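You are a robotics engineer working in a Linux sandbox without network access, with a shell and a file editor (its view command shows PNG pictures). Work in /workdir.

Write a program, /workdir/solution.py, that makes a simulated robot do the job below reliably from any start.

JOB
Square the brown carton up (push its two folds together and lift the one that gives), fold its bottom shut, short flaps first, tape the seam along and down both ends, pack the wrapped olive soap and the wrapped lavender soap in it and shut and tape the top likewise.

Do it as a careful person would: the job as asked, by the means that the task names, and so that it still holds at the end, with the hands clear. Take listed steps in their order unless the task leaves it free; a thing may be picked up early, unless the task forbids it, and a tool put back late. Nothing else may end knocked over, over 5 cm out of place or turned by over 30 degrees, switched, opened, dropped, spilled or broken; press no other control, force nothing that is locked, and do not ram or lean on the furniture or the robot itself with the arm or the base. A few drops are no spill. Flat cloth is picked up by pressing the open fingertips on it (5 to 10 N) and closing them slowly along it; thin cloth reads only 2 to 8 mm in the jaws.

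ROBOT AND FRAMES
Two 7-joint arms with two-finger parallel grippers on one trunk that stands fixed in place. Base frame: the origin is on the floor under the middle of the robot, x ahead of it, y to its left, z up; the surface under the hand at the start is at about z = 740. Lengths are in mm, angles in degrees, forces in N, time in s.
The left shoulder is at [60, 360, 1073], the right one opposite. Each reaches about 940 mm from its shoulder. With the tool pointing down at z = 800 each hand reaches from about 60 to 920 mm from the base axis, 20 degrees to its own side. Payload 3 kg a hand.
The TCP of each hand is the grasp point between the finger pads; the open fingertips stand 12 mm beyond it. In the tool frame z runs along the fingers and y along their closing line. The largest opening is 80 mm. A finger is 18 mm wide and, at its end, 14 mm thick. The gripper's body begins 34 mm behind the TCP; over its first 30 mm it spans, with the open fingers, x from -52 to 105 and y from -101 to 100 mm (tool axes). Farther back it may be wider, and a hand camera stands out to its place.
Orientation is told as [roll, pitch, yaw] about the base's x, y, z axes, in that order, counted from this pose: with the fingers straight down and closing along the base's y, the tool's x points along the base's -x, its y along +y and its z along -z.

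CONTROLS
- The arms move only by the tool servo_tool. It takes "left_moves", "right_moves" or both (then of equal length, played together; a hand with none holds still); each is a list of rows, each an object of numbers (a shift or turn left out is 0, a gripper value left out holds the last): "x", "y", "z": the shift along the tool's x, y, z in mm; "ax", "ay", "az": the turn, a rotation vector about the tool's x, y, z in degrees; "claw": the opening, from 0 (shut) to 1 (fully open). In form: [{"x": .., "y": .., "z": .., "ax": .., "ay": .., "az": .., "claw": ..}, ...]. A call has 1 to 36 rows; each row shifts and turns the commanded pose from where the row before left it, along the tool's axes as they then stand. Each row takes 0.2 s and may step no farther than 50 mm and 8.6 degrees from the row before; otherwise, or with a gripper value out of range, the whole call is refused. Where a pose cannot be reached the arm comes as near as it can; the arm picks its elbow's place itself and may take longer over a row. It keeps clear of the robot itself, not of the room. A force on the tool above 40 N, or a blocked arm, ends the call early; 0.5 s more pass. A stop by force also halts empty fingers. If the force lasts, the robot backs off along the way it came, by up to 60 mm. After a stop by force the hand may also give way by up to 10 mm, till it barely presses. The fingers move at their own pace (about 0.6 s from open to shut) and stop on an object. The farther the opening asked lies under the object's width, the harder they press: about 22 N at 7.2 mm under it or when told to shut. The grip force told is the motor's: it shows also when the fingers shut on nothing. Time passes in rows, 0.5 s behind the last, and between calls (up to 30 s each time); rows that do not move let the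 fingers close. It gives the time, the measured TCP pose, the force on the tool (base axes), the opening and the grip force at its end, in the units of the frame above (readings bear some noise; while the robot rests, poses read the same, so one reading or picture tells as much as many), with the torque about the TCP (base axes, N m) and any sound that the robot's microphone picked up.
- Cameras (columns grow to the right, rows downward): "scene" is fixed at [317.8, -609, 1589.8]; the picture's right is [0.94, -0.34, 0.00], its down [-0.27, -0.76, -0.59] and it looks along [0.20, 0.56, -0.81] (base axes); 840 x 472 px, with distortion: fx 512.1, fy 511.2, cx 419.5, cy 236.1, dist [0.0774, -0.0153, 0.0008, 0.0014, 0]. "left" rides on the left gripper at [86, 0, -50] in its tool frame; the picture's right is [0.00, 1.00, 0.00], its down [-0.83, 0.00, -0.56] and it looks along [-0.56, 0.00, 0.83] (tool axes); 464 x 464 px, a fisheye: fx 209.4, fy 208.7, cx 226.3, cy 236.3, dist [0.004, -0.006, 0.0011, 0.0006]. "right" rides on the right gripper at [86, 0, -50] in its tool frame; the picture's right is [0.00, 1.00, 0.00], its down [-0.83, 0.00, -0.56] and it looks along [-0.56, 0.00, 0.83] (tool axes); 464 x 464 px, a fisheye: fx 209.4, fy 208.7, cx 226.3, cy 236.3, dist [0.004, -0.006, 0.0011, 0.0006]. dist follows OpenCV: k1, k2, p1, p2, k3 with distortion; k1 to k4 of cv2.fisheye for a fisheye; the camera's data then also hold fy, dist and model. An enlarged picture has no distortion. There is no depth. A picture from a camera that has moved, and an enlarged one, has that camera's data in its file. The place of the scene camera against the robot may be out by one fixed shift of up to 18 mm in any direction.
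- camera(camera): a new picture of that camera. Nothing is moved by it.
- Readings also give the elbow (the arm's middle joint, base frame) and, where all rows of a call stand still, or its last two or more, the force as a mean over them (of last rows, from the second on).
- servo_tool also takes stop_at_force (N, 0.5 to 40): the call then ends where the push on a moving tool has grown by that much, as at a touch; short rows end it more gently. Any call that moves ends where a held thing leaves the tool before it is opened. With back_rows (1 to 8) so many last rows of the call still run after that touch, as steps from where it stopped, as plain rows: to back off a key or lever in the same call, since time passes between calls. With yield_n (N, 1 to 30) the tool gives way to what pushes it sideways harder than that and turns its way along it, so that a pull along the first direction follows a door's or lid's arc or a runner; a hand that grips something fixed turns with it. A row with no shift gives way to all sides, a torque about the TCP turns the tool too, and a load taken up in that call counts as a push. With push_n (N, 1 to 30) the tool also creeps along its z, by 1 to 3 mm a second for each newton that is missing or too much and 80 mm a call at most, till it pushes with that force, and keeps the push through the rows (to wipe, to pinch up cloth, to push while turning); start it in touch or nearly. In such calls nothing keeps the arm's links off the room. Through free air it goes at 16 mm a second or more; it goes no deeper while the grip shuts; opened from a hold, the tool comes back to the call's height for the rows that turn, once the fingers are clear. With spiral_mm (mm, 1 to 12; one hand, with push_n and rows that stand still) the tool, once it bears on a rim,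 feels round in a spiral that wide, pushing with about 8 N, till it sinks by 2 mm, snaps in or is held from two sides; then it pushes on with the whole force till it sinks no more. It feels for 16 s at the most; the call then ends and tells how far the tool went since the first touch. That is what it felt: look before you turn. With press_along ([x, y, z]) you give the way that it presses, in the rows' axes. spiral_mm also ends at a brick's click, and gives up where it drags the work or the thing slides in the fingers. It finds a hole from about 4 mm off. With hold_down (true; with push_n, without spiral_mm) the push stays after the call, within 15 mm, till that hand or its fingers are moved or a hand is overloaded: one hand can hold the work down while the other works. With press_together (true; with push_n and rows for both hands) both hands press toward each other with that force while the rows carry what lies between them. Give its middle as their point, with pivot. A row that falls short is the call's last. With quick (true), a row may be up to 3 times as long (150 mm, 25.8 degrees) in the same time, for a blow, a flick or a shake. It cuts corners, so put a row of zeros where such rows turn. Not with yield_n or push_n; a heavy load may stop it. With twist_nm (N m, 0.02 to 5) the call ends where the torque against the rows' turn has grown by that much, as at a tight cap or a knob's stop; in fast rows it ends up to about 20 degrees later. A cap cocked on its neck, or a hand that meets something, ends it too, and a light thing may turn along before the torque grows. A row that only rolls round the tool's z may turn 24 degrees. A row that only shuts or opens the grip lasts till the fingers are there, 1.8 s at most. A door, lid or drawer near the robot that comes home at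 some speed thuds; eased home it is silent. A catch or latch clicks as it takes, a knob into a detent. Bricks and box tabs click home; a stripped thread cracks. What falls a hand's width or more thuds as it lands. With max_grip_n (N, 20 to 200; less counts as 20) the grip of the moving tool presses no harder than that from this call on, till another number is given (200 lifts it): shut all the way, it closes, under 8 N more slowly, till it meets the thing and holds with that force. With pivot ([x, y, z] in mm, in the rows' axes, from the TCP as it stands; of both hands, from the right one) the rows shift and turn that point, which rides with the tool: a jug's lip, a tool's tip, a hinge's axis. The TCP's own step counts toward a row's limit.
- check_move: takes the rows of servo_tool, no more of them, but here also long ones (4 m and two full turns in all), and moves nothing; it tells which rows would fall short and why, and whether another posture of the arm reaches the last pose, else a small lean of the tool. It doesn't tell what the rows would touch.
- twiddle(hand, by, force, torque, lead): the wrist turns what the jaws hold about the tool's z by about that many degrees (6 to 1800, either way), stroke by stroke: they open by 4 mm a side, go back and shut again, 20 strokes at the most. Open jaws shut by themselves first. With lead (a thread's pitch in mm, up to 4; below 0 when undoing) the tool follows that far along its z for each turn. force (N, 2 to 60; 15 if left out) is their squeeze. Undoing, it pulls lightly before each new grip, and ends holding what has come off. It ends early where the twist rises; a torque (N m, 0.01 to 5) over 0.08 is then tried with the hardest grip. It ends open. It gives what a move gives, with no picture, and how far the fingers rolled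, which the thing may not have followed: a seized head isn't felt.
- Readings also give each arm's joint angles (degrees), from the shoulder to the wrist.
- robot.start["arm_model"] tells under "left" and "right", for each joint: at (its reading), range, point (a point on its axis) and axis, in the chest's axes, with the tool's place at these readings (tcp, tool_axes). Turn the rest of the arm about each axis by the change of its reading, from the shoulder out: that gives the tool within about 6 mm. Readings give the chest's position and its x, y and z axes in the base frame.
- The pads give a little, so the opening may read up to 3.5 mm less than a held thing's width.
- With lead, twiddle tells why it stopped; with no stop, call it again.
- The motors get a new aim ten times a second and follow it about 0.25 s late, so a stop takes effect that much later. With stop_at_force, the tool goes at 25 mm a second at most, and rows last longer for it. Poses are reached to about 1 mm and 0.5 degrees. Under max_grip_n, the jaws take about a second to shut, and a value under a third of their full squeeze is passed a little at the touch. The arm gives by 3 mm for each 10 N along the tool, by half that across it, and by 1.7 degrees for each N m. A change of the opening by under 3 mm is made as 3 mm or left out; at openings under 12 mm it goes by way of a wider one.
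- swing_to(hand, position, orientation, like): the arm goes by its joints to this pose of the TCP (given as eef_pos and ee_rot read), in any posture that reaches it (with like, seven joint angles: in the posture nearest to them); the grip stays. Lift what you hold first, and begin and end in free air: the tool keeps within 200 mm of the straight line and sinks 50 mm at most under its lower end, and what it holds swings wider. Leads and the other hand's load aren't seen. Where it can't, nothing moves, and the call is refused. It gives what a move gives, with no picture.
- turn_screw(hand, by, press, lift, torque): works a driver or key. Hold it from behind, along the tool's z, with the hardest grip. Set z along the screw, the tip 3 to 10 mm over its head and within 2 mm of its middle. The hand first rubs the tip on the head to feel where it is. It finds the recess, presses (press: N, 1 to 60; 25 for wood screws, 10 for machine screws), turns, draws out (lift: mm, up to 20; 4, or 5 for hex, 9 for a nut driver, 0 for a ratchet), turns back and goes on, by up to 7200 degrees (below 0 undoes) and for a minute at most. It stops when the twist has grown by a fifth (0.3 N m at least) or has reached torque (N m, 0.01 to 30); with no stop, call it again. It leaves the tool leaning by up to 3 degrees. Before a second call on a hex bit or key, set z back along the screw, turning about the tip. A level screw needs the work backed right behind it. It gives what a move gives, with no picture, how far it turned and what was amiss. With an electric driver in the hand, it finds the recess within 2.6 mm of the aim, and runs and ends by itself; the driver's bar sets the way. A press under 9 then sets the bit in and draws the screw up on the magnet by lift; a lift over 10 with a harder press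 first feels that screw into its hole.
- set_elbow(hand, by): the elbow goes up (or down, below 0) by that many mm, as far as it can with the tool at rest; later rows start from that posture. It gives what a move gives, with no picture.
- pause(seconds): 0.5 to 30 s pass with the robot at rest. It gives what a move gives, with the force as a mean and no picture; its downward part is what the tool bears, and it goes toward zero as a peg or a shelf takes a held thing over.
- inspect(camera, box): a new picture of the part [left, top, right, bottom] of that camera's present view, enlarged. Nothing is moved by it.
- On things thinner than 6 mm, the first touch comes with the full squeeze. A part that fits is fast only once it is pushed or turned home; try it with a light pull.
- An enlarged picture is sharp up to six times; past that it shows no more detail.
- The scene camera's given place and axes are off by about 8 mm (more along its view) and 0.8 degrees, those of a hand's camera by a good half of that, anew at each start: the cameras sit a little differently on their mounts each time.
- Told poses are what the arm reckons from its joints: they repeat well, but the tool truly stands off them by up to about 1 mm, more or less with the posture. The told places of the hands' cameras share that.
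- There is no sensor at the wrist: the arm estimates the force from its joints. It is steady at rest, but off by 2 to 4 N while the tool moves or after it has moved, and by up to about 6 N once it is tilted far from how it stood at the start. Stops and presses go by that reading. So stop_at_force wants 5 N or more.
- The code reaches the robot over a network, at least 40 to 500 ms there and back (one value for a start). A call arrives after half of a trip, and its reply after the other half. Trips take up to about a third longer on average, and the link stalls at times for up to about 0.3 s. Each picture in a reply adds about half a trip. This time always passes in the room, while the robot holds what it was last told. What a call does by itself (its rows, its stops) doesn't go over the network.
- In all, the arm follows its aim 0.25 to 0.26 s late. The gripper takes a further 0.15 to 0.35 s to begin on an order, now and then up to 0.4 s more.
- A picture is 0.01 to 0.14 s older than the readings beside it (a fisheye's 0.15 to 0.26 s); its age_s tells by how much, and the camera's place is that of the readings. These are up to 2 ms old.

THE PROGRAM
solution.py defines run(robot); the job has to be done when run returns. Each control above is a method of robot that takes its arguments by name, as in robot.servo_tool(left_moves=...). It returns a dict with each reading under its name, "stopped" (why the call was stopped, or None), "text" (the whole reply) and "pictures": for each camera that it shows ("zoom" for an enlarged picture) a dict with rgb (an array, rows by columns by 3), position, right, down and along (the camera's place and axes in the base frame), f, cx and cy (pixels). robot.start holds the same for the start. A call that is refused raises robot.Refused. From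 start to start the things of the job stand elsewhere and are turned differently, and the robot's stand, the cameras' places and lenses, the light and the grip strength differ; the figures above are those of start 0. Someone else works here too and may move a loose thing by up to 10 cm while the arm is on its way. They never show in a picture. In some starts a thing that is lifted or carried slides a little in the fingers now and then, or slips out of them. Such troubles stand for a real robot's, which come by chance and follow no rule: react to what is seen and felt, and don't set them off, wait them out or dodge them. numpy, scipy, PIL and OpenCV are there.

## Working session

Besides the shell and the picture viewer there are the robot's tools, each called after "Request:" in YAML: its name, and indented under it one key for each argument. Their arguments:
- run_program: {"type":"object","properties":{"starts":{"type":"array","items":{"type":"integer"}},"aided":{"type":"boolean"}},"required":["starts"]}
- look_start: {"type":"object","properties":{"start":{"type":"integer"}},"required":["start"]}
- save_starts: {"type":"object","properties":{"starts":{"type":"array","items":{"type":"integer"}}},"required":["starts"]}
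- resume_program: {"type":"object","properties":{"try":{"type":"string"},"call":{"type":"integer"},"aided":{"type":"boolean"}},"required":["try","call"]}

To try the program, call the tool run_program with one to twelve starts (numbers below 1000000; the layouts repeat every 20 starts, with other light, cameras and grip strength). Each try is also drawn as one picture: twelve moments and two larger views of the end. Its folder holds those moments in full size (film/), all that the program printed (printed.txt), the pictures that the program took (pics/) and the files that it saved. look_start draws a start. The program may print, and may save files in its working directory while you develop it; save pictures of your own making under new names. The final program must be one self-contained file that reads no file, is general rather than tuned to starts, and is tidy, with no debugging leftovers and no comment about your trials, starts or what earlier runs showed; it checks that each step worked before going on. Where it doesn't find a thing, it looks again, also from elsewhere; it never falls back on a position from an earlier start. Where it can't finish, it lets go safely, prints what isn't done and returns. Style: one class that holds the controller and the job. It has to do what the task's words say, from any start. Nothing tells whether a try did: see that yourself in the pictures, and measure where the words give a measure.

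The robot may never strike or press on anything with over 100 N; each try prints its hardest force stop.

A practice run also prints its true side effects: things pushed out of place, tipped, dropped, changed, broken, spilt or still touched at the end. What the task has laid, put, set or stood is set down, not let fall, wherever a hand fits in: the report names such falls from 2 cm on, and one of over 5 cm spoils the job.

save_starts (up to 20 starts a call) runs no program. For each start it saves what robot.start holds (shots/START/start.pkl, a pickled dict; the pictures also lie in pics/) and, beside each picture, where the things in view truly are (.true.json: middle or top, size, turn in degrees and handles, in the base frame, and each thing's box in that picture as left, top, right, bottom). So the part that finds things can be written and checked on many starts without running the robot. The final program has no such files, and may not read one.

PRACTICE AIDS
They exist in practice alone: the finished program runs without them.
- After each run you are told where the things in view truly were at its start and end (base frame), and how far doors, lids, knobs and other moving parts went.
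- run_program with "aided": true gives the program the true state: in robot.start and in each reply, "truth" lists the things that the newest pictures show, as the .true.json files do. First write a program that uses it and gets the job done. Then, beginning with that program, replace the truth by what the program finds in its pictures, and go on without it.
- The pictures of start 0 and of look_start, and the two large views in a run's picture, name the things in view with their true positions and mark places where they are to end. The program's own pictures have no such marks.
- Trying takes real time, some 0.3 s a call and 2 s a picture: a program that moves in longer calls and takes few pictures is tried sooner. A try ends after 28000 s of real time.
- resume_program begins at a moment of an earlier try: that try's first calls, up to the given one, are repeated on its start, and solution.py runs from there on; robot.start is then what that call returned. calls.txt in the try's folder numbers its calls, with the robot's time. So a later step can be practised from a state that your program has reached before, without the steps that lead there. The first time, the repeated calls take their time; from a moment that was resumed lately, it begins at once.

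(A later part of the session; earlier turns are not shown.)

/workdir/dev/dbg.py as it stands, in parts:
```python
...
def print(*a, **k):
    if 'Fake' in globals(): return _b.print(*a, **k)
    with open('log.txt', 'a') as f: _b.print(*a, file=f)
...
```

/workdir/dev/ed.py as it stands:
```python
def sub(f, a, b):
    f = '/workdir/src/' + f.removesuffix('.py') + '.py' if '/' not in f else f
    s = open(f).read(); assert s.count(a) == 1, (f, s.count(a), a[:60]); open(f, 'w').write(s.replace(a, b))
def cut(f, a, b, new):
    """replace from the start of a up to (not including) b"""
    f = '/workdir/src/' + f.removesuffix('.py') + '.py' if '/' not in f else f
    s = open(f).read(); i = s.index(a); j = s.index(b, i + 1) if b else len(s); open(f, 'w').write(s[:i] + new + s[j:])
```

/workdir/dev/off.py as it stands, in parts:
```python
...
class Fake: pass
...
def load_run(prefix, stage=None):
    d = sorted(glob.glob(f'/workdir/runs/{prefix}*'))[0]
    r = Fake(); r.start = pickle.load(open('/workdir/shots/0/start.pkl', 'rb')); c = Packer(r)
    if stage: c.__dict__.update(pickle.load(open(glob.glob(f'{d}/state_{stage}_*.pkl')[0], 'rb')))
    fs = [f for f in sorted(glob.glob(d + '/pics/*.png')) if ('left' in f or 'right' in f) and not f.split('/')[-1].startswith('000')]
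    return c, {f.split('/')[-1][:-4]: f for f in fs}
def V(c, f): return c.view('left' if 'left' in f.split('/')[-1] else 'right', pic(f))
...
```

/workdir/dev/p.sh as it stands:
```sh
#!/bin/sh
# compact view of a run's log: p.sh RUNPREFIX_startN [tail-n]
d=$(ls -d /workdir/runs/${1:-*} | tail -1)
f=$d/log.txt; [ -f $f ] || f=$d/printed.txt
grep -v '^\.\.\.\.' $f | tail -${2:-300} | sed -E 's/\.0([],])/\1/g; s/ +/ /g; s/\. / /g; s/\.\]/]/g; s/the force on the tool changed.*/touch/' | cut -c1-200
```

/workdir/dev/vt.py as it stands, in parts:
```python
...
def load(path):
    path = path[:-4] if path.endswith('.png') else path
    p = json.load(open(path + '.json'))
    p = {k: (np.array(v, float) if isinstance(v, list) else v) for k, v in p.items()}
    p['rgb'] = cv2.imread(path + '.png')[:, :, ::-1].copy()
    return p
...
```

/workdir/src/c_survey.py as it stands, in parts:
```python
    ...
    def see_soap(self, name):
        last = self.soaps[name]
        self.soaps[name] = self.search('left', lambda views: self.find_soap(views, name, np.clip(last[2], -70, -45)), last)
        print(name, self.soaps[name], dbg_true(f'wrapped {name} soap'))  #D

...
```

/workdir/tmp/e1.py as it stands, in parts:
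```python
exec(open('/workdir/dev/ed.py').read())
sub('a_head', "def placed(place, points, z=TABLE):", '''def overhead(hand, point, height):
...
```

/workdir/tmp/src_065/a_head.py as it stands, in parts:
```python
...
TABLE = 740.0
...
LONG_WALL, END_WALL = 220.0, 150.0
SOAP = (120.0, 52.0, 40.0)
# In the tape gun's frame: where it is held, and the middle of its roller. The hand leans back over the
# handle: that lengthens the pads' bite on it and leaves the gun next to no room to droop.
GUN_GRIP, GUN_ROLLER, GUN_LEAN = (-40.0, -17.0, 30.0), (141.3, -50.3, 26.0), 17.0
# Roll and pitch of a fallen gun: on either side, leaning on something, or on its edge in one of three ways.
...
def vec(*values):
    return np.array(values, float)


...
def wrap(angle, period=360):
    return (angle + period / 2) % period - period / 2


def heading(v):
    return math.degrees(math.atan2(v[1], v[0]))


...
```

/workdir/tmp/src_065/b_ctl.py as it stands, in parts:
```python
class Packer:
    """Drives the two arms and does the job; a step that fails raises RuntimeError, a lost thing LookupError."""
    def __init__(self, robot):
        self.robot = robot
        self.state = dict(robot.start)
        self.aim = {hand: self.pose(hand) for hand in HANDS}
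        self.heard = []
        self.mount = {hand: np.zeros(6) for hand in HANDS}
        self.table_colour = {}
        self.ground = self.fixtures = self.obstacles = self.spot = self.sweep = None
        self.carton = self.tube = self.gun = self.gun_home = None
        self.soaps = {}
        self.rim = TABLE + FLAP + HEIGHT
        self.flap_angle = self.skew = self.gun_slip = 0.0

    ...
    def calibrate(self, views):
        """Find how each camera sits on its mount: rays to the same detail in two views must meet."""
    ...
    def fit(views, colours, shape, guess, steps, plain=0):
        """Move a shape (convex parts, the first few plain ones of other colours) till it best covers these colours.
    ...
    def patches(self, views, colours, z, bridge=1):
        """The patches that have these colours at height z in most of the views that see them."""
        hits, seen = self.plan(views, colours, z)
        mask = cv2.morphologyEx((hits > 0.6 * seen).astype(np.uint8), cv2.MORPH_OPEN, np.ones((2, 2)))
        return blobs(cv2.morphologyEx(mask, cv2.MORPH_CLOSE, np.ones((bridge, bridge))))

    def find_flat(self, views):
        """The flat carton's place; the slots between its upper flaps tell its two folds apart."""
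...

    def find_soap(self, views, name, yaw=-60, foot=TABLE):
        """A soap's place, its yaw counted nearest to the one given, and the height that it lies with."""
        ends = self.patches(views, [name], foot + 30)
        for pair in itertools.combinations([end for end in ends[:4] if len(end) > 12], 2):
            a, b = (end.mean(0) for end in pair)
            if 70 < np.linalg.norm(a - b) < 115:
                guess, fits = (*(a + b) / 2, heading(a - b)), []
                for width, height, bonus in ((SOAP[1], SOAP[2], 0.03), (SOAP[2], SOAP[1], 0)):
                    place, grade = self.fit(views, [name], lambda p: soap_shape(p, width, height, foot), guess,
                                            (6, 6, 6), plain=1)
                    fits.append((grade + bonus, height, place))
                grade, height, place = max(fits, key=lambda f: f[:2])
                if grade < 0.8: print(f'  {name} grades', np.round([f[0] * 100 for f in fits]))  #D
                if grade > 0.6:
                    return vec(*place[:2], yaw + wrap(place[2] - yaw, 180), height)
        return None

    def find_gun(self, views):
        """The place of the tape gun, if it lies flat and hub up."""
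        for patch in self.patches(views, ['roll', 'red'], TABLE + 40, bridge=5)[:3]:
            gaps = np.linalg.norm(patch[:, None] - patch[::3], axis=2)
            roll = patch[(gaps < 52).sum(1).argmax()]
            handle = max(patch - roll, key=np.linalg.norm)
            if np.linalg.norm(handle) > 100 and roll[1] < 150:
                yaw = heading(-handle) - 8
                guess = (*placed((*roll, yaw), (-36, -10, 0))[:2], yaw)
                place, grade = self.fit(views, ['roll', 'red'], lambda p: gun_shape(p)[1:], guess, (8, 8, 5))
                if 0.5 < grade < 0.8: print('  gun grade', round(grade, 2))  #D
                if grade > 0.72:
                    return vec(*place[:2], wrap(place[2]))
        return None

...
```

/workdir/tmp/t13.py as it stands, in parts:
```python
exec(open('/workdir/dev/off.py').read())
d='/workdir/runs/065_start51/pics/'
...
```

View /workdir/runs/065_start46/film.png

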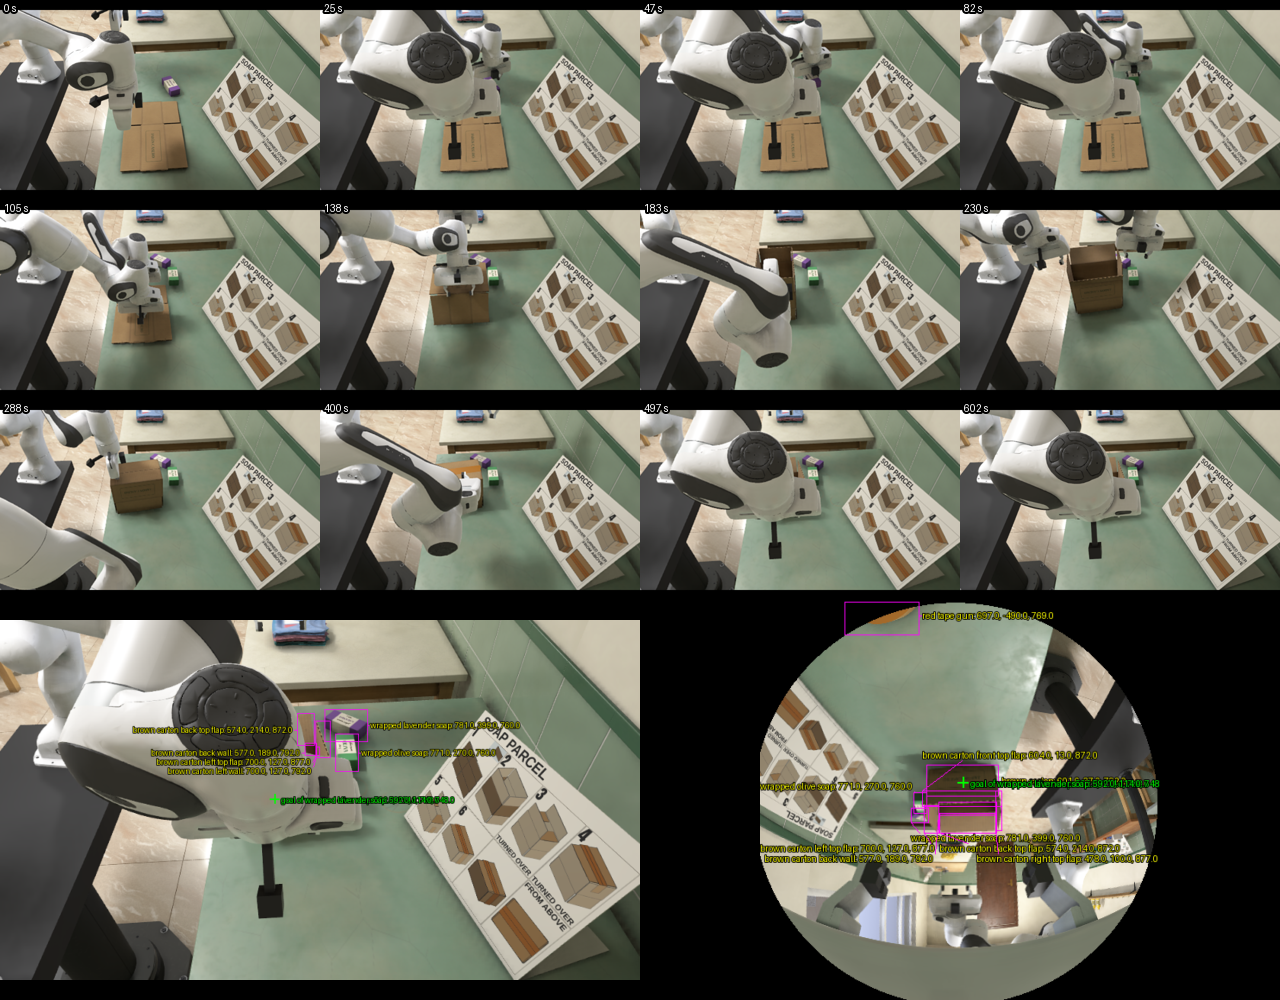

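```bash
cd /workdir; sed -n 220,250p runs/065_start46/calls.txt | cut -c1-170; ls runs/065_start46/pics | grep png | sed -n 45,75p | tr '\n' ' '; grep -n -i 'soap' runs/065_start46/printed.txt | head; head -30 runs/065_start46/log.txt | cut -c1-150; ls shots/0 shots/0/pics
```

```text
220 449.2 s servo_tool
221 451.3 s swing_to
222 452.5 s pause
223 452.7 s camera
224 455.8 s swing_to
225 457.5 s servo_tool
226 459.6 s servo_tool
227 461.7 s servo_tool
228 463.5 s servo_tool
229 465.2 s servo_tool
230 468.3 s servo_tool
231 469.6 s servo_tool
232 471.8 s swing_to
233 473.2 s swing_to
234 474.4 s pause
235 474.6 s camera
236 474.8 s camera
237 477.1 s swing_to
238 478.3 s pause
239 478.4 s camera
240 480.5 s servo_tool
241 482.2 s swing_to
242 483.4 s pause
243 483.6 s camera
244 485.4 s servo_tool
245 488.9 s servo_tool
246 490.1 s pause
247 490.3 s camera
248 490.6 s camera
249 492.9 s servo_tool
250 494.0 s pause
279_right.png 282_left.png 286_left.png 290_left.png 291_right.png 294_left.png 295_right.png 299_left.png 300_right.png 304_left.png 305_right.png 308_left.png 309_right.png 312_left.png 313_right.png 317_left.png 318_right.png 321_left.png 322_right.png 326_left.png 327_right.png 331_left.png 332_right.png 335_left.png 336_right.png 339_left.png 340_right.png 344_left.png 345_right.png 349_left.png 350_right.png calib 360 648 0.31 [2.0, 0.3, 7.49, -0.14, 0.09, 0.26, -2.78, 2.99, 1.15, -0.49, 0.09, 0.47]
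  lavender grades [73. 63.]
table front 371.0 left 554.0
flat [652.7 -99.4 270.5]
olive [ 514.7  223.3 -120.7   40. ] err None
lavender [753.9 186.  -70.2  40. ] err None
gun [ 696.3 -490.    10.3] err None
spot [600. 110.   7.] leaflet None
== 1 finding the things call 13
lavender [752.  184.7 -70.3  40. ] None
park lavender [752.  184.7 -70.3  40. ] [710. 420. -40.]
   STOP 21 stopped in row 4 (left hand): the held thing left the tool; the commanded p FL [-0.  1. -0.] FR [ 0. -0. -2.]
lavender [753.9 184.5 -70.3  40. ] None
park lavender [753.9 184.5 -70.3  40. ] [710. 420. -40.]
lavender [710.  420.7 -40.4  40. ] None
park lavender [710.  420.7 -40.4  40. ] [710.  420.7 -40.4]
olive [ 513.7  223.3 -120.7   40. ] None
park olive [ 513.7  223.3 -120.7   40. ] [770. 270. -90.]
olive [771.9 268.5 -90.2  40. ] None
park olive [771.9 268.5 -90.2  40. ] [771.9 268.5 -90.2]
== 2 setting the soaps aside call 55
flat [650.9 -98.1 270.4]
route [650.9 -98.1 270.4] [600.  35. 270.]
[63|101s] pressed FL [-4.  3. 10.] FR [-4. -0. 11.]
q l [650.  63. 760.] q[ 28  46  -2  99   3  35 -65] r [ 651. -148.  764.] q[ 28  42  -8 107  11  32 -78]
[64|105s] slid FL [-1. -3. 10.] FR [ 4. -7. 12.]
q l [600. 194. 760.] q[ 18  35  -1 122   2  23 -74] r [602. -16. 765.] q[ 40  43  -7 104   9  33 -63]
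flat [603.2  30.5 270.6]
[73|118s] squeezed 9.0 FL [-1. 19.  3.] FR [  2. -16.   4.]
[74|119s] squeezed 14.2 FL [-2. 29.  5.] FR [ -0. -26.   7.]
shots/0:
pics
start.pkl

shots/0/pics:
000_left.json
000_left.png
000_left.true.json
000_right.json
000_right.png
000_right.true.json
000_scene.json
000_scene.png
000_scene.true.json
```

```bash
cd /workdir; ls runs/065_start46/pics | grep png | sed -n 28,52p | tr '\n' ' '; python3 -c "
import json
t=json.load(open('shots/0/pics/000_scene.true.json'))
t=t if isinstance(t,list) else t.get('things',t)
for x in t:
    if 'soap' in str(x): print(x, t[x] if isinstance(t,dict) else '')
"; cat dev/m.py
```

```text
166_right.png 174_left.png 175_right.png 185_right.png 191_right.png 196_right.png 227_right.png 231_left.png 232_right.png 235_left.png 236_right.png 250_left.png 251_right.png 259_left.png 261_right.png 265_left.png 278_left.png 279_right.png 282_left.png 286_left.png 290_left.png 291_right.png 294_left.png 295_right.png 299_left.png {'name': 'wrapped olive soap', 'centre': [424.0, 80.0, 760.0], 'size': [120.0, 52.0, 40.0], 'yaw': 91.0, 'tilt': 0, 'foot_top_z': [740.0, 780.0], 'box': [341, 175, 382, 233]} 
{'name': 'wrapped lavender soap', 'centre': [569.0, 51.0, 760.0], 'size': [120.0, 52.0, 40.0], 'yaw': -17.0, 'tilt': 0, 'foot_top_z': [740.0, 780.0], 'box': [401, 182, 458, 212]} 
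import sys,cv2,numpy as np
# usage: m.py out cols height files...
out,cols,h=sys.argv[1],int(sys.argv[2]),int(sys.argv[3])
ims=[]
for f in sys.argv[4:]:
    im=cv2.imread(f); s=h/im.shape[0]
    im=cv2.resize(im,None,fx=s,fy=s,interpolation=cv2.INTER_AREA if s<1 else cv2.INTER_CUBIC)[:h]
    cv2.putText(im,f.split('/')[-1][:-4],(5,18),0,0.6,(0,255,255),2)
    ims.append(im)
w=max(i.shape[1] for i in ims)
ims=[np.pad(i,((0,h-i.shape[0]),(0,w-i.shape[1]),(0,0))) for i in ims]
while len(ims)%cols: ims.append(np.zeros_like(ims[0]))
cv2.imwrite(out,np.vstack([np.hstack(ims[j:j+cols]) for j in range(0,len(ims),cols)]),[cv2.IMWRITE_JPEG_QUALITY,88])
```

```bash
cd /workdir; p=runs/065_start46/pics; python3 dev/m.py tmp/a.jpg 3 464 $p/265_left.png $p/282_left.png $p/286_left.png $p/290_left.png $p/294_left.png $p/299_left.png
```

```text
(no output)
```

View /workdir/tmp/a.jpg

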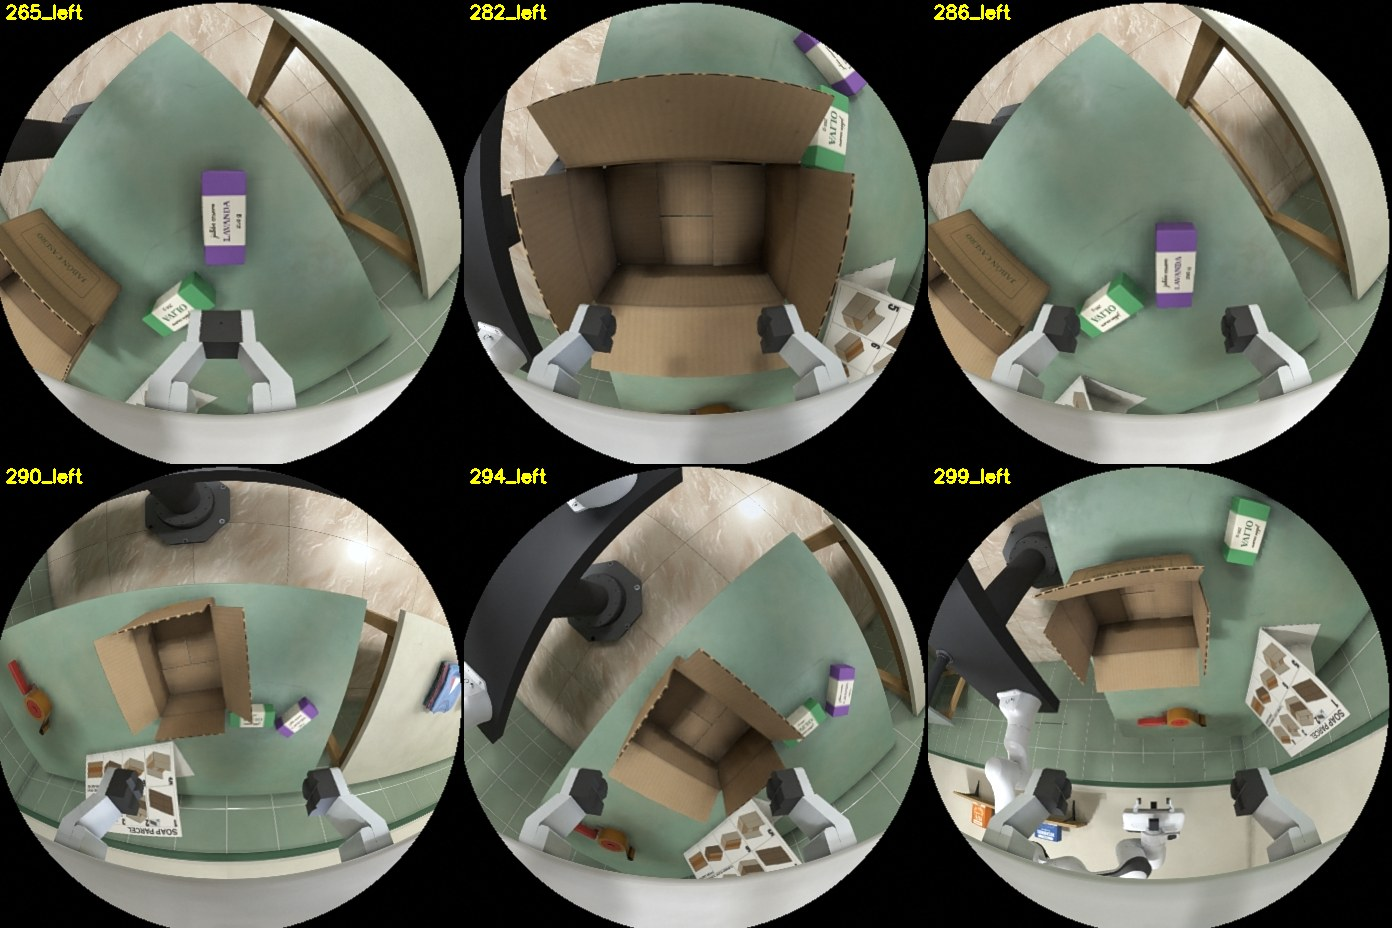

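```bash
cd /workdir; python3 - <<'E'
exec(open('/workdir/dev/ed.py').read())
cut('b_ctl','    def find_soap(','    def find_gun(','''    def find_soap(self, views, name, yaw=-60, foot=TABLE):
        """A soap's place, its yaw counted nearest to the one given, and the height that it lies with.

        It is easily hidden, so the one view that shows it best decides.
        """
        fits = []
        for view in views:
            ends = [end.mean(0) for end in self.patches([view], [name], foot + 30)[:4] if len(end) > 12]
            for (a, b), (width, height, bonus) in itertools.product(itertools.combinations(ends, 2), SOAP_LIES):
                if 70 < np.linalg.norm(a - b) < 115:
                    place, grade = self.fit([view], [name], functools.partial(soap_shape, width=width, height=height, foot=foot),
                                            (*(a + b) / 2, heading(a - b)), (6, 6, 6), plain=1)
                    distance = np.linalg.norm(vec(*place[:2], foot) - view['position'])
                    self.soap_fits.append((view['hand'], round(grade, 2), int(distance), place.round(1), height))  #D
                    if grade > 0.5:
                        fits.append((grade + bonus - distance / 1000, height, place))
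        if not fits:
            return None
        _, height, place = max(fits, key=lambda f: f[0])
        return vec(*place[:2], yaw + wrap(place[2] - yaw, 180), height)

''')
sub('a_head','SOAP = (120.0, 52.0, 40.0)\n','SOAP = (120.0, 52.0, 40.0)\n# Width and height of a soap lying flat and on its edge, and the benefit of the doubt that each is given.\nSOAP_LIES = ((SOAP[1], SOAP[2], 0.03), (SOAP[2], SOAP[1], 0.0))\n')
sub('b_ctl','        self.soaps = {}\n','        self.soaps = {}\n        self.soap_fits = []  #D\n')
E
cat dev/ed.py; ls runs | tr '\n' ' '; ls shots | tr '\n' ' '; nproc
```

```text
def sub(f, a, b):
    f = '/workdir/src/' + f.removesuffix('.py') + '.py' if '/' not in f else f
    s = open(f).read(); assert s.count(a) == 1, (f, s.count(a), a[:60]); open(f, 'w').write(s.replace(a, b))
def cut(f, a, b, new):
    """replace from the start of a up to (not including) b"""
    f = '/workdir/src/' + f.removesuffix('.py') + '.py' if '/' not in f else f
    s = open(f).read(); i = s.index(a); j = s.index(b, i + 1) if b else len(s); open(f, 'w').write(s[:i] + new + s[j:])
002_start3 003_start19 004_start3 005_start3 006_start3 007_start3 008_start3 009_start3 010_start3 011_start3 012_start3 013_start3 014_start3 015_start3 016_start3 017_start3 018_start3 019_start3 020_start3 021_start3 022_start3 023_start3 024_start3 025_start3 026_start14 027_start14 028_start14 029_start14 030_start14 031_start14 032_start14 033_start14 034_start14 035_start14 036_start14 037_start0 038_start0 039_start0 040_start0 041_start0 042_start0 043_start0 044_start1 044_start3 044_start8 045_start1 046_start1 046_start10 046_start12 046_start19 046_start3 046_start8 047_start0 047_start10 047_start13 047_start2 047_start4 047_start5 048_start0 048_start13 048_start19 048_start4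 048_start6 048_start7 049_start0 049_start10 049_start12 049_start13 049_start6 049_start7 050_start13 050_start14 050_start17 050_start6 050_start9 051_start14 051_start6 051_start9 052_start6 053_start6 054_start6 055_start11 055_start14 055_start6 055_start9 056_start21 056_start23 056_start32 056_start35 056_start36 056_start38 057_start35 058_start36 059_start36 060_start36 061_start36 062_start0 062_start13 062_start21 062_start35 062_start6 063_start13 063_start14 063_start21 063_start35 063_start6 063_start9 064_start13 064_start14 064_start21 064_start35 064_start6 064_start9 065_start40 065_start41 065_start42 065_start43 065_start44 065_start45 065_start46 065_start47 065_start48 065_start49 065_start50 065_start51 0 1 10 11 12 13 14 15 16 17 18 19 2 3 4 5 6 7 8 9 2
```

```bash
cd /workdir; cat > tmp/t14.py <<'E'
exec(open('/workdir/dev/off.py').read())
import io, contextlib, os
def truth(n):
    T={}
    for f in glob.glob(f'/workdir/shots/{n%20}/pics/*.true.json'):
        t=json.load(open(f)); t=t if isinstance(t,list) else t.get('things',t)
        for x in t: T[x['name']]=x
    return T
for d in sorted(sum((glob.glob(f'/workdir/runs/{k}*') for k in sys.argv[1:]),[])):
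    n=int(d.split('start')[1]); T=truth(n)
    fs=[f for f in sorted(glob.glob(d+'/pics/*.png')) if 'scene' not in f][:8]
    r=Fake(); r.start=pickle.load(open('/workdir/shots/0/start.pkl','rb')); c=Packer(r)
    with contextlib.redirect_stdout(io.StringIO()):
        vs=c.calibrate([V(c,f) for f in fs])[2:]
    out=[]
    for name in ('olive','lavender'):
        c.soap_fits=[]; t0=time.time()
        f=c.find_soap(vs,name); t=T.get(f'wrapped {name} soap')
        g=[x[1] for x in c.soap_fits if x[4]==40]
        out.append(f"{name} {None if f is None else (f[:2]-t['centre'][:2]).round().tolist() if t else f} {None if f is None or not t else round(wrap(f[2]-t['yaw'],180))} h{None if f is None else f[3]} {g} {time.time()-t0:.0f}s")
    print(d.split('/')[-1], ' | '.join(out).replace('np.float64',''), flush=True)
E
(python3 tmp/t14.py 065 > tmp/o1.txt &  python3 tmp/t14.py 056 050 047 > tmp/o2.txt; wait); cat tmp/o1.txt tmp/o2.txt | tr -d '()'
```

```text
065_start40 olive [0.0, 3.0] 1 h40.0 [0.86, 0.78, 0.84, 0.78] 1s | lavender [2.0, -2.0] 0 h40.0 [0.76, 0.71, 0.8, 0.76, 0.64] 1s
065_start41 olive [0.0, -0.0] 0 h40.0 [0.88, 0.77, 0.9, 0.89] 1s | lavender [1.0, -0.0] 1 h40.0 [0.71, 0.61, 0.76, 0.82, 0.55] 1s
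065_start42 olive [-1.0, -0.0] 0 h40.0 [0.9, 0.76, 0.91, 0.86] 1s | lavender [4.0, -2.0] -1 h40.0 [0.75, 0.65, 0.84, 0.75, 0.63] 1s
065_start43 olive [-0.0, 0.0] 0 h40.0 [0.84, 0.82, 0.85, 0.88, 0.76] 1s | lavender [2.0, -0.0] -1 h40.0 [0.72, 0.67, 0.81, 0.8] 1s
065_start44 olive [-1.0, -0.0] 0 h40.0 [0.83, 0.84, 0.85, 0.81, 0.78] 1s | lavender [-1.0, 1.0] -1 h40.0 [0.73, 0.75, 0.71, 0.71] 1s
065_start45 olive [1.0, 1.0] 0 h40.0 [0.89, 0.79, 0.91, 0.87, 0.69] 1s | lavender [3.0, 0.0] 0 h40.0 [0.74, 0.71, 0.79, 0.63] 1s
065_start46 olive [2.0, -1.0] 0 h40.0 [0.89, 0.82, 0.88, 0.88, 0.64] 1s | lavender [2.0, -1.0] 1 h40.0 [0.73, 0.67, 0.82, 0.63] 1s
065_start47 olive [-0.0, 1.0] -1 h40.0 [0.89, 0.82, 0.89, 0.82, 0.72] 1s | lavender [1.0, 1.0] -2 h40.0 [0.81, 0.73, 0.8, 0.78, 0.67] 1s
065_start48 olive [4.0, -0.0] 0 h40.0 [0.87, 0.79, 0.85, 0.71, 0.84] 1s | lavender [4.0, 1.0] 0 h40.0 [0.8, 0.67, 0.79, 0.8, 0.52] 1s
065_start49 olive [-0.0, 0.0] 0 h40.0 [0.84, 0.83, 0.76, 0.79, 0.67] 1s | lavender [-0.0, 1.0] 0 h40.0 [0.81, 0.69, 0.84, 0.77] 1s
065_start50 olive [2.0, -0.0] 1 h40.0 [0.86, 0.8, 0.86, 0.83] 1s | lavender [1.0, -2.0] 1 h40.0 [0.71, 0.67, 0.77, 0.63] 1s
065_start51 olive [2.0, 1.0] 0 h40.0 [0.83, 0.76, 0.86, 0.84, 0.71] 1s | lavender [5.0, -1.0] 1 h40.0 [0.67, 0.53, 0.71, 0.78] 1s
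047_start0 olive [-0.0, -1.0] 0 h40.0 [0.89, 0.83, 0.87, 0.8] 1s | lavender [2.0, -5.0] -1 h40.0 [0.78, 0.74, 0.83, 0.79, 0.69] 1s
047_start10 olive [1.0, -2.0] 0 h40.0 [0.87, 0.77, 0.88, 0.86] 1s | lavender [2.0, -1.0] 1 h40.0 [0.71, 0.67, 0.78, 0.67] 1s
047_start13 olive [-1.0, 2.0] 0 h40.0 [0.87, 0.76, 0.86, 0.84, 0.62] 1s | lavender [0.0, 3.0] 1 h40.0 [0.75, 0.6, 0.75, 0.84, 0.55] 1s
047_start2 olive [1.0, 1.0] -1 h40.0 [0.9, 0.74, 0.9, 0.85] 1s | lavender [4.0, -1.0] 0 h40.0 [0.8, 0.7, 0.89, 0.8, 0.61] 1s
047_start4 olive [1.0, 0.0] 0 h40.0 [0.82, 0.77, 0.85, 0.86, 0.7] 1s | lavender [2.0, -1.0] 4 h40.0 [0.7, 0.73, 0.7, 0.69] 1s
047_start5 olive [0.0, 3.0] 0 h40.0 [0.9, 0.82, 0.92, 0.85, 0.67] 1s | lavender [0.0, 2.0] -1 h40.0 [0.74, 0.74, 0.8, 0.66] 1s
050_start13 olive [-1.0, 2.0] 0 h40.0 [0.87, 0.76, 0.86, 0.84, 0.62] 1s | lavender [0.0, 3.0] 1 h40.0 [0.75, 0.6, 0.75, 0.84, 0.55] 1s
050_start14 olive [3.0, -0.0] 0 h40.0 [0.86, 0.85, 0.71, 0.79, 0.58] 1s | lavender [0.0, 1.0] 0 h40.0 [0.8, 0.73, 0.81, 0.76] 1s
050_start17 olive [-2.0, -0.0] 0 h40.0 [0.88, 0.78, 0.88, 0.83] 1s | lavender [0.0, -2.0] -1 h40.0 [0.75, 0.73, 0.81, 0.76, 0.65] 1s
050_start6 olive [1.0, -1.0] 0 h40.0 [0.88, 0.77, 0.88, 0.87, 0.58] 1s | lavender [1.0, -1.0] 1 h40.0 [0.72, 0.61, 0.74, 0.82, 0.58] 1s
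050_start9 olive [0.0, -2.0] 0 h40.0 [0.84, 0.84, 0.76, 0.83] 1s | lavender [0.0, -1.0] -1 h40.0 [0.86, 0.74, 0.87, 0.8] 1s
056_start21 olive [-0.0, 0.0] 0 h40.0 [0.83, 0.84, 0.85, 0.82] 1s | lavender [0.0, -1.0] 1 h40.0 [0.7, 0.7, 0.79, 0.81, 0.6] 1s
056_start23 olive [1.0, 0.0] 0 h40.0 [0.84, 0.75, 0.85, 0.86, 0.6] 1s | lavender [2.0, 1.0] -2 h40.0 [0.71, 0.63, 0.81, 0.77] 1s
056_start32 olive [-1.0, -1.0] -1 h40.0 [0.88, 0.84, 0.89, 0.84, 0.82, 0.73] 1s | lavender [-0.0, -1.0] 0 h40.0 [0.83, 0.76, 0.77, 0.68] 1s
056_start35 olive [-3.0, 1.0] 0 h40.0 [0.84, 0.82, 0.86, 0.81, 0.85, 0.7] 1s | lavender [1.0, 1.0] 2 h40.0 [0.76, 0.69, 0.81, 0.79, 0.64] 1s
056_start36 olive [1.0, 1.0] 0 h40.0 [0.89, 0.74, 0.88, 0.82, 0.84, 0.65] 1s | lavender [2.0, -2.0] -2 h40.0 [0.68, 0.53, 0.7, 0.8, 0.52] 1s
056_start38 olive [0.0, -0.0] 0 h40.0 [0.83, 0.8, 0.85, 0.78] 1s | lavender [0.0, -1.0] -3 h40.0 [0.74, 0.73, 0.73, 0.63] 1s
```

```bash
cd /workdir; for s in 40 44; do echo "### $s"; sh dev/p.sh 065_start$s 400 | grep -E '^(seat|gun|Trying| STOP [0-9]+ stopped.*(left the|limit)|==|fallen|spot gun| >>|lay flat|drag|park|inside)' | grep -v 'heard: snap' | cut -c1-110 | tr '\n' '|' | sed 's/None//g'; echo; done; sed -i 's/^    out=\[\]$/    out=[]/' tmp/t14.py; cat > tmp/t15.py <<'E'
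exec(open('/workdir/dev/off.py').read())
import io, contextlib
for d in sorted(sum((glob.glob(f'/workdir/runs/{k}*') for k in sys.argv[1:]),[])):
    fs=[f for f in sorted(glob.glob(d+'/pics/*.png')) if 'scene' not in f][:8]
    r=Fake(); r.start=pickle.load(open('/workdir/shots/0/start.pkl','rb')); c=Packer(r)
    G=[]; fit=Packer.fit
    def spy(*a,**k):
        p,g=fit(*a,**k); G.append(round(float(g),2)); return p,g
    c.fit=spy
    with contextlib.redirect_stdout(io.StringIO()):
        vs=c.calibrate([V(c,f) for f in fs])[2:]
        a=c.find_flat(vs); b=c.find_gun(vs); e=c.find_gun(vs[1::2])
    print(d.split('start')[-1], G, (b-e).round().tolist(), end=' | ', flush=True)
E
(python3 tmp/t15.py 065 > tmp/o1.txt &  python3 tmp/t15.py 056 050 047 > tmp/o2.txt; wait); cat tmp/o1.txt tmp/o2.txt
```

```text
### 40
gun [ 542.9 -586.4 10 ] err |== 1 finding the things call 13|park lavender [569.9 52.3 -16.5 40 ] [665 360 0]|park lavender [664.7 361.7 0.5 40 ] [664.7 361.7 0.5]|park olive [424.9 83.3 -88.6 40 ] [425 310 -90]|park olive [426.8 308.5 -89.6 40 ] [426.8 308.5 -89.6]|== 2 setting the soaps aside call 45|== 3 squaring the carton up call 82|== 4 folding the bottom shut call 133|gun [ 540.8 -585.2 10.3] |seat 247 16.4|seat 0 4606.8|Trying again, as the gun has slid in the fingers.|gun [ 635.4 -568.3 11.3] |gun [ 543.6 -585.8 10.4] |gun [ 542.8 -585.9 10.4] |seat 252 16.0|seat 251 16.1|gun [ 543.1 -586.7 10.2] |== 5 taping the bottom call 247|== 6 turning the carton over call 260|park olive [426.8 308.2 -89.5 40 ] [425 360 0]|park olive [426.5 361.2 0.4 40 ] [426.5 361.2 0.4]|inside [566.5 119 -83.2 40 ] |park lavender [664.9 361.4 0.8 40 ] [664.9 361.4 0.8]| >> 315 heard: thud| STOP 315 stopped in row 5 (left hand): the held thing left the tool; the commanded p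 FL [-2 -0 -0] FR [-0 0 -|Trying again, as the left hand does not get through.|inside  |inside [662.5 383.2 3.7 40 ] |park lavender [662.1 378.7 3.5 40 ] [662.1 378.7 3.5]|inside [567.9 117.6 -82.9 40 ] |== 7 packing the soaps call 348|== 8 folding the top shut call 365|gun [ 542.8 -586 9.7] |seat 252 16.0|seat 100 45.2|Trying again, as the gun has slid in the fingers.| STOP 387 stopped in row 27 (right hand): the held thing left the tool; the commanded FL [-1 -0 -1] FR [-0 -1 |Trying again, as the right hand does not get through.|spot gun 580.0 -190.0 2.4954712|fallen right [ 566.1 -164.7 299 9.6 -1.5] |drag right [ 576.5 -192.4 810.7] [ -26 -147.7 0 ]|spot gun 560.0 -334.0 2.5616136|fallen right [ 540.8 -309.3 298.1 7.8 -1.9] |gun [ 537 -309.5 -60.9] |gun [ 542.9 -585.6 10 ] |gun [ 543.1 -585.6 10.2] |seat 251 16.1|seat 251 16.1|gun [ 542.8 -586.8 10.2] |== 9 taping the top call 542|
### 44
gun [ 640 -637.1 10.6] err |== 1 finding the things call 13|park lavender [589.2 14.1 -19.2 40 ] [665 360 0]|park lavender [666 359.8 -0.1 40 ] [666 359.8 -0.1]|park olive [555.2 166.6 28.5 40 ] [425 310 -90]|park olive [424.4 311.3 -90.2 40 ] [424.4 311.3 -90.2]|== 2 setting the soaps aside call 45|== 3 squaring the carton up call 83|== 4 folding the bottom shut call 134|gun [ 636.6 -637.4 10.2] |seat 252 16.0|seat 107 42.1|Trying again, as the gun has slid in the fingers.|gun [ 663.7 -631.1 10.9] |gun [ 641.4 -636.9 10.7] |gun [ 640.9 -637.1 10.8] |seat 253 15.9|seat 105 43.0|Trying again, as the gun has slid in the fingers.|gun [ 659.8 -634 10.6] |gun [ 639.7 -637.7 11.6] |gun [ 638.9 -637.4 11.7] |seat 251 16.1|seat 109 41.3|Trying again, as the gun has slid in the fingers.|gun [ 665.1 -633.2 11.1] |gun [ 639 -636.9 10.7] |gun [ 639.7 -636.9 11 ] |seat 252 16.0|seat 250 16.2|gun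 [ 642.3 -637.1 11.6] |== 5 taping the bottom call 375|== 6 turning the carton over call 388|park olive [424.5 311.3 -90.3 40 ] [455 350 0]|park olive [454.8 349.3 0.9 40 ] [454.8 349.3 0.9]| STOP 419 stopped in row 4 (left hand): the held thing left the tool; the commanded p FL [3 0 2] FR [-0 -1 0]|Trying again, as the fingers lose the soap.|inside [442.3 349.1 5.5 40 ] |inside [442.3 349.1 5.5 40 ] |park olive [440.8 347.7 6.6 40 ] [455 350 0]|park olive [453.9 349.2 0.1 40 ] [453.9 349.2 0.1]|inside [553.6 102.5 -84.8 40 ] |park lavender [666.2 360.1 0.1 40 ] [666.2 360.1 0.1]|inside [556.3 101.3 -84.6 40 ] |== 7 packing the soaps call 490|== 8 folding the top shut call 507|gun [ 642.1 -636.3 11.5] |seat 250 16.2|seat 250 16.2|gun [ 641.7 -635.8 10.9] |== 9 taping the top call 561|
40 [0.95, 0.8, 0.87] [0.0, -0.0, 0.0] | 41 [0.96, 0.81, 0.85] [0.0, -1.0, 3.0] | 42 [0.94, 0.82, 0.87] [1.0, -1.0, 1.0] | 43 [0.97, 0.83, 0.88] [1.0, -0.0, 1.0] | 44 [0.97, 0.8, 0.88] [1.0, 0.0, 1.0] | 45 [0.94, 0.84, 0.87] [0.0, -1.0, 2.0] | 46 [0.97, 0.83, 0.86] [0.0, -1.0, 2.0] | 47 [0.97, 0.83, 0.88] [1.0, 0.0, 1.0] | 48 [0.96, 0.79, 0.83] [1.0, 2.0, 1.0] | 49 [0.97, 0.79, 0.87] [0.0, -1.0, 1.0] | 50 [0.97, 0.78, 0.85] [1.0, -0.0, 2.0] | 51 [0.96, 0.81, 0.88] [0.0, -1.0, 1.0] | 0 [0.95, 0.8, 0.87] [0.0, -0.0, 1.0] | 10 [0.97, 0.81, 0.87] [-0.0, 0.0, 2.0] | 13 [0.97, 0.82, 0.86] [1.0, -0.0, 1.0] | 2 [0.94, 0.82, 0.86] [1.0, -1.0, 1.0] | 4 [0.98, 0.82, 0.89] [1.0, -0.0, 1.0] | 5 [0.95, 0.81, 0.86] [0.0, 1.0, 0.0] | 13 [0.97, 0.82, 0.86] [1.0, -0.0, 1.0] | 14 [0.97, 0.82, 0.89] [1.0, 0.0, 0.0] | 17 [0.97, 0.83, 0.86] [1.0, -1.0, 2.0] | 6 [0.96, 0.81, 0.85] [1.0, -2.0, 2.0] | 9 [0.97, 0.81, 0.87] [1.0, -0.0, 1.0] | 21 [0.96, 0.8, 0.85] [2.0, -1.0, 2.0] | 23 [0.97, 0.81, 0.85] [1.0, -1.0, 2.0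] | 32 [0.96, 0.82, 0.86] [1.0, 0.0, 1.0] | 35 [0.95, 0.82, 0.86] [1.0, -1.0, 1.0] | 36 [0.97, 0.83, 0.85] [-0.0, -0.0, 2.0] | 38 [0.97, 0.79, 0.86] [-0.0, -1.0, -0.0] | 
```

```bash
cd /workdir; sh dev/p.sh 065_start43 400 | grep -B6 -A8 'limit at' | cut -c1-170; ls runs/065_start43/film; for s in 40 41 42 43 44 45 47 48 49 50; do ls runs/065_start$s/pics/*left.png | tail -1;  ls runs/065_start$s/pics/*right.png | tail -1; done > tmp/l.txt; python3 - <<'E'
import cv2,numpy as np
fs=open('/workdir/tmp/l.txt').read().split()
ims=[]
for f in fs:
    im=cv2.imread('/workdir/'+f)[60:330,90:370].copy(); cv2.putText(im,f.split('start')[1][:2]+f[-9:-4],(3,14),0,0.5,(0,255,255),1); ims.append(im)
cv2.imwrite('/workdir/tmp/a.jpg',np.vstack([np.hstack(ims[i:i+5]) for i in range(0,20,5)]),[cv2.IMWRITE_JPEG_QUALITY,90])
E
```

```text
[255] standing [553.7 112.9 7.8 -40.8 -1.9] 0.87 
== 7 packing the soaps call 255
q l [737 138 906] q[ 16 45 2 74 3 70 -66] r [369 89 906] q[ 31 13 25 132 -24 31 -23]
[257|594s] stroked FL [-1 0 5] FR [0 2 4]
[258|596s] creased FL [-5 -1 -1] FR [ 4 1 -0]
[264] standing [553.9 113 7.7 -40.7 -2.4] 0.84 
 STOP 266 stopped in row 27 (left hand): the force on the tool passed its limit at 40 N (the readings are from after the stop); the commanded pose is now the measured one
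[267|620s] long FL [-3 0 20] FR [-4 -2 12]
[273] standing [553.4 113.4 7.4 48.3 -3.5] 0.94 
== 8 folding the top shut call 273
[279|645s] held FL [-5 2 17] FR [-1 0 0]
gun [ 697.1 -487.3 10.1] None
grip 22.8
seat 254 15.9
[289] start FR [-1 1 -4] FL [-3 1 18] w 22.1 s
00_0s.png
01_37s.png
02_64s.png
03_100s.png
04_129s.png
05_190s.png
06_238s.png
07_335s.png
08_419s.png
09_581s.png
10_687s.png
11_774s.png
```

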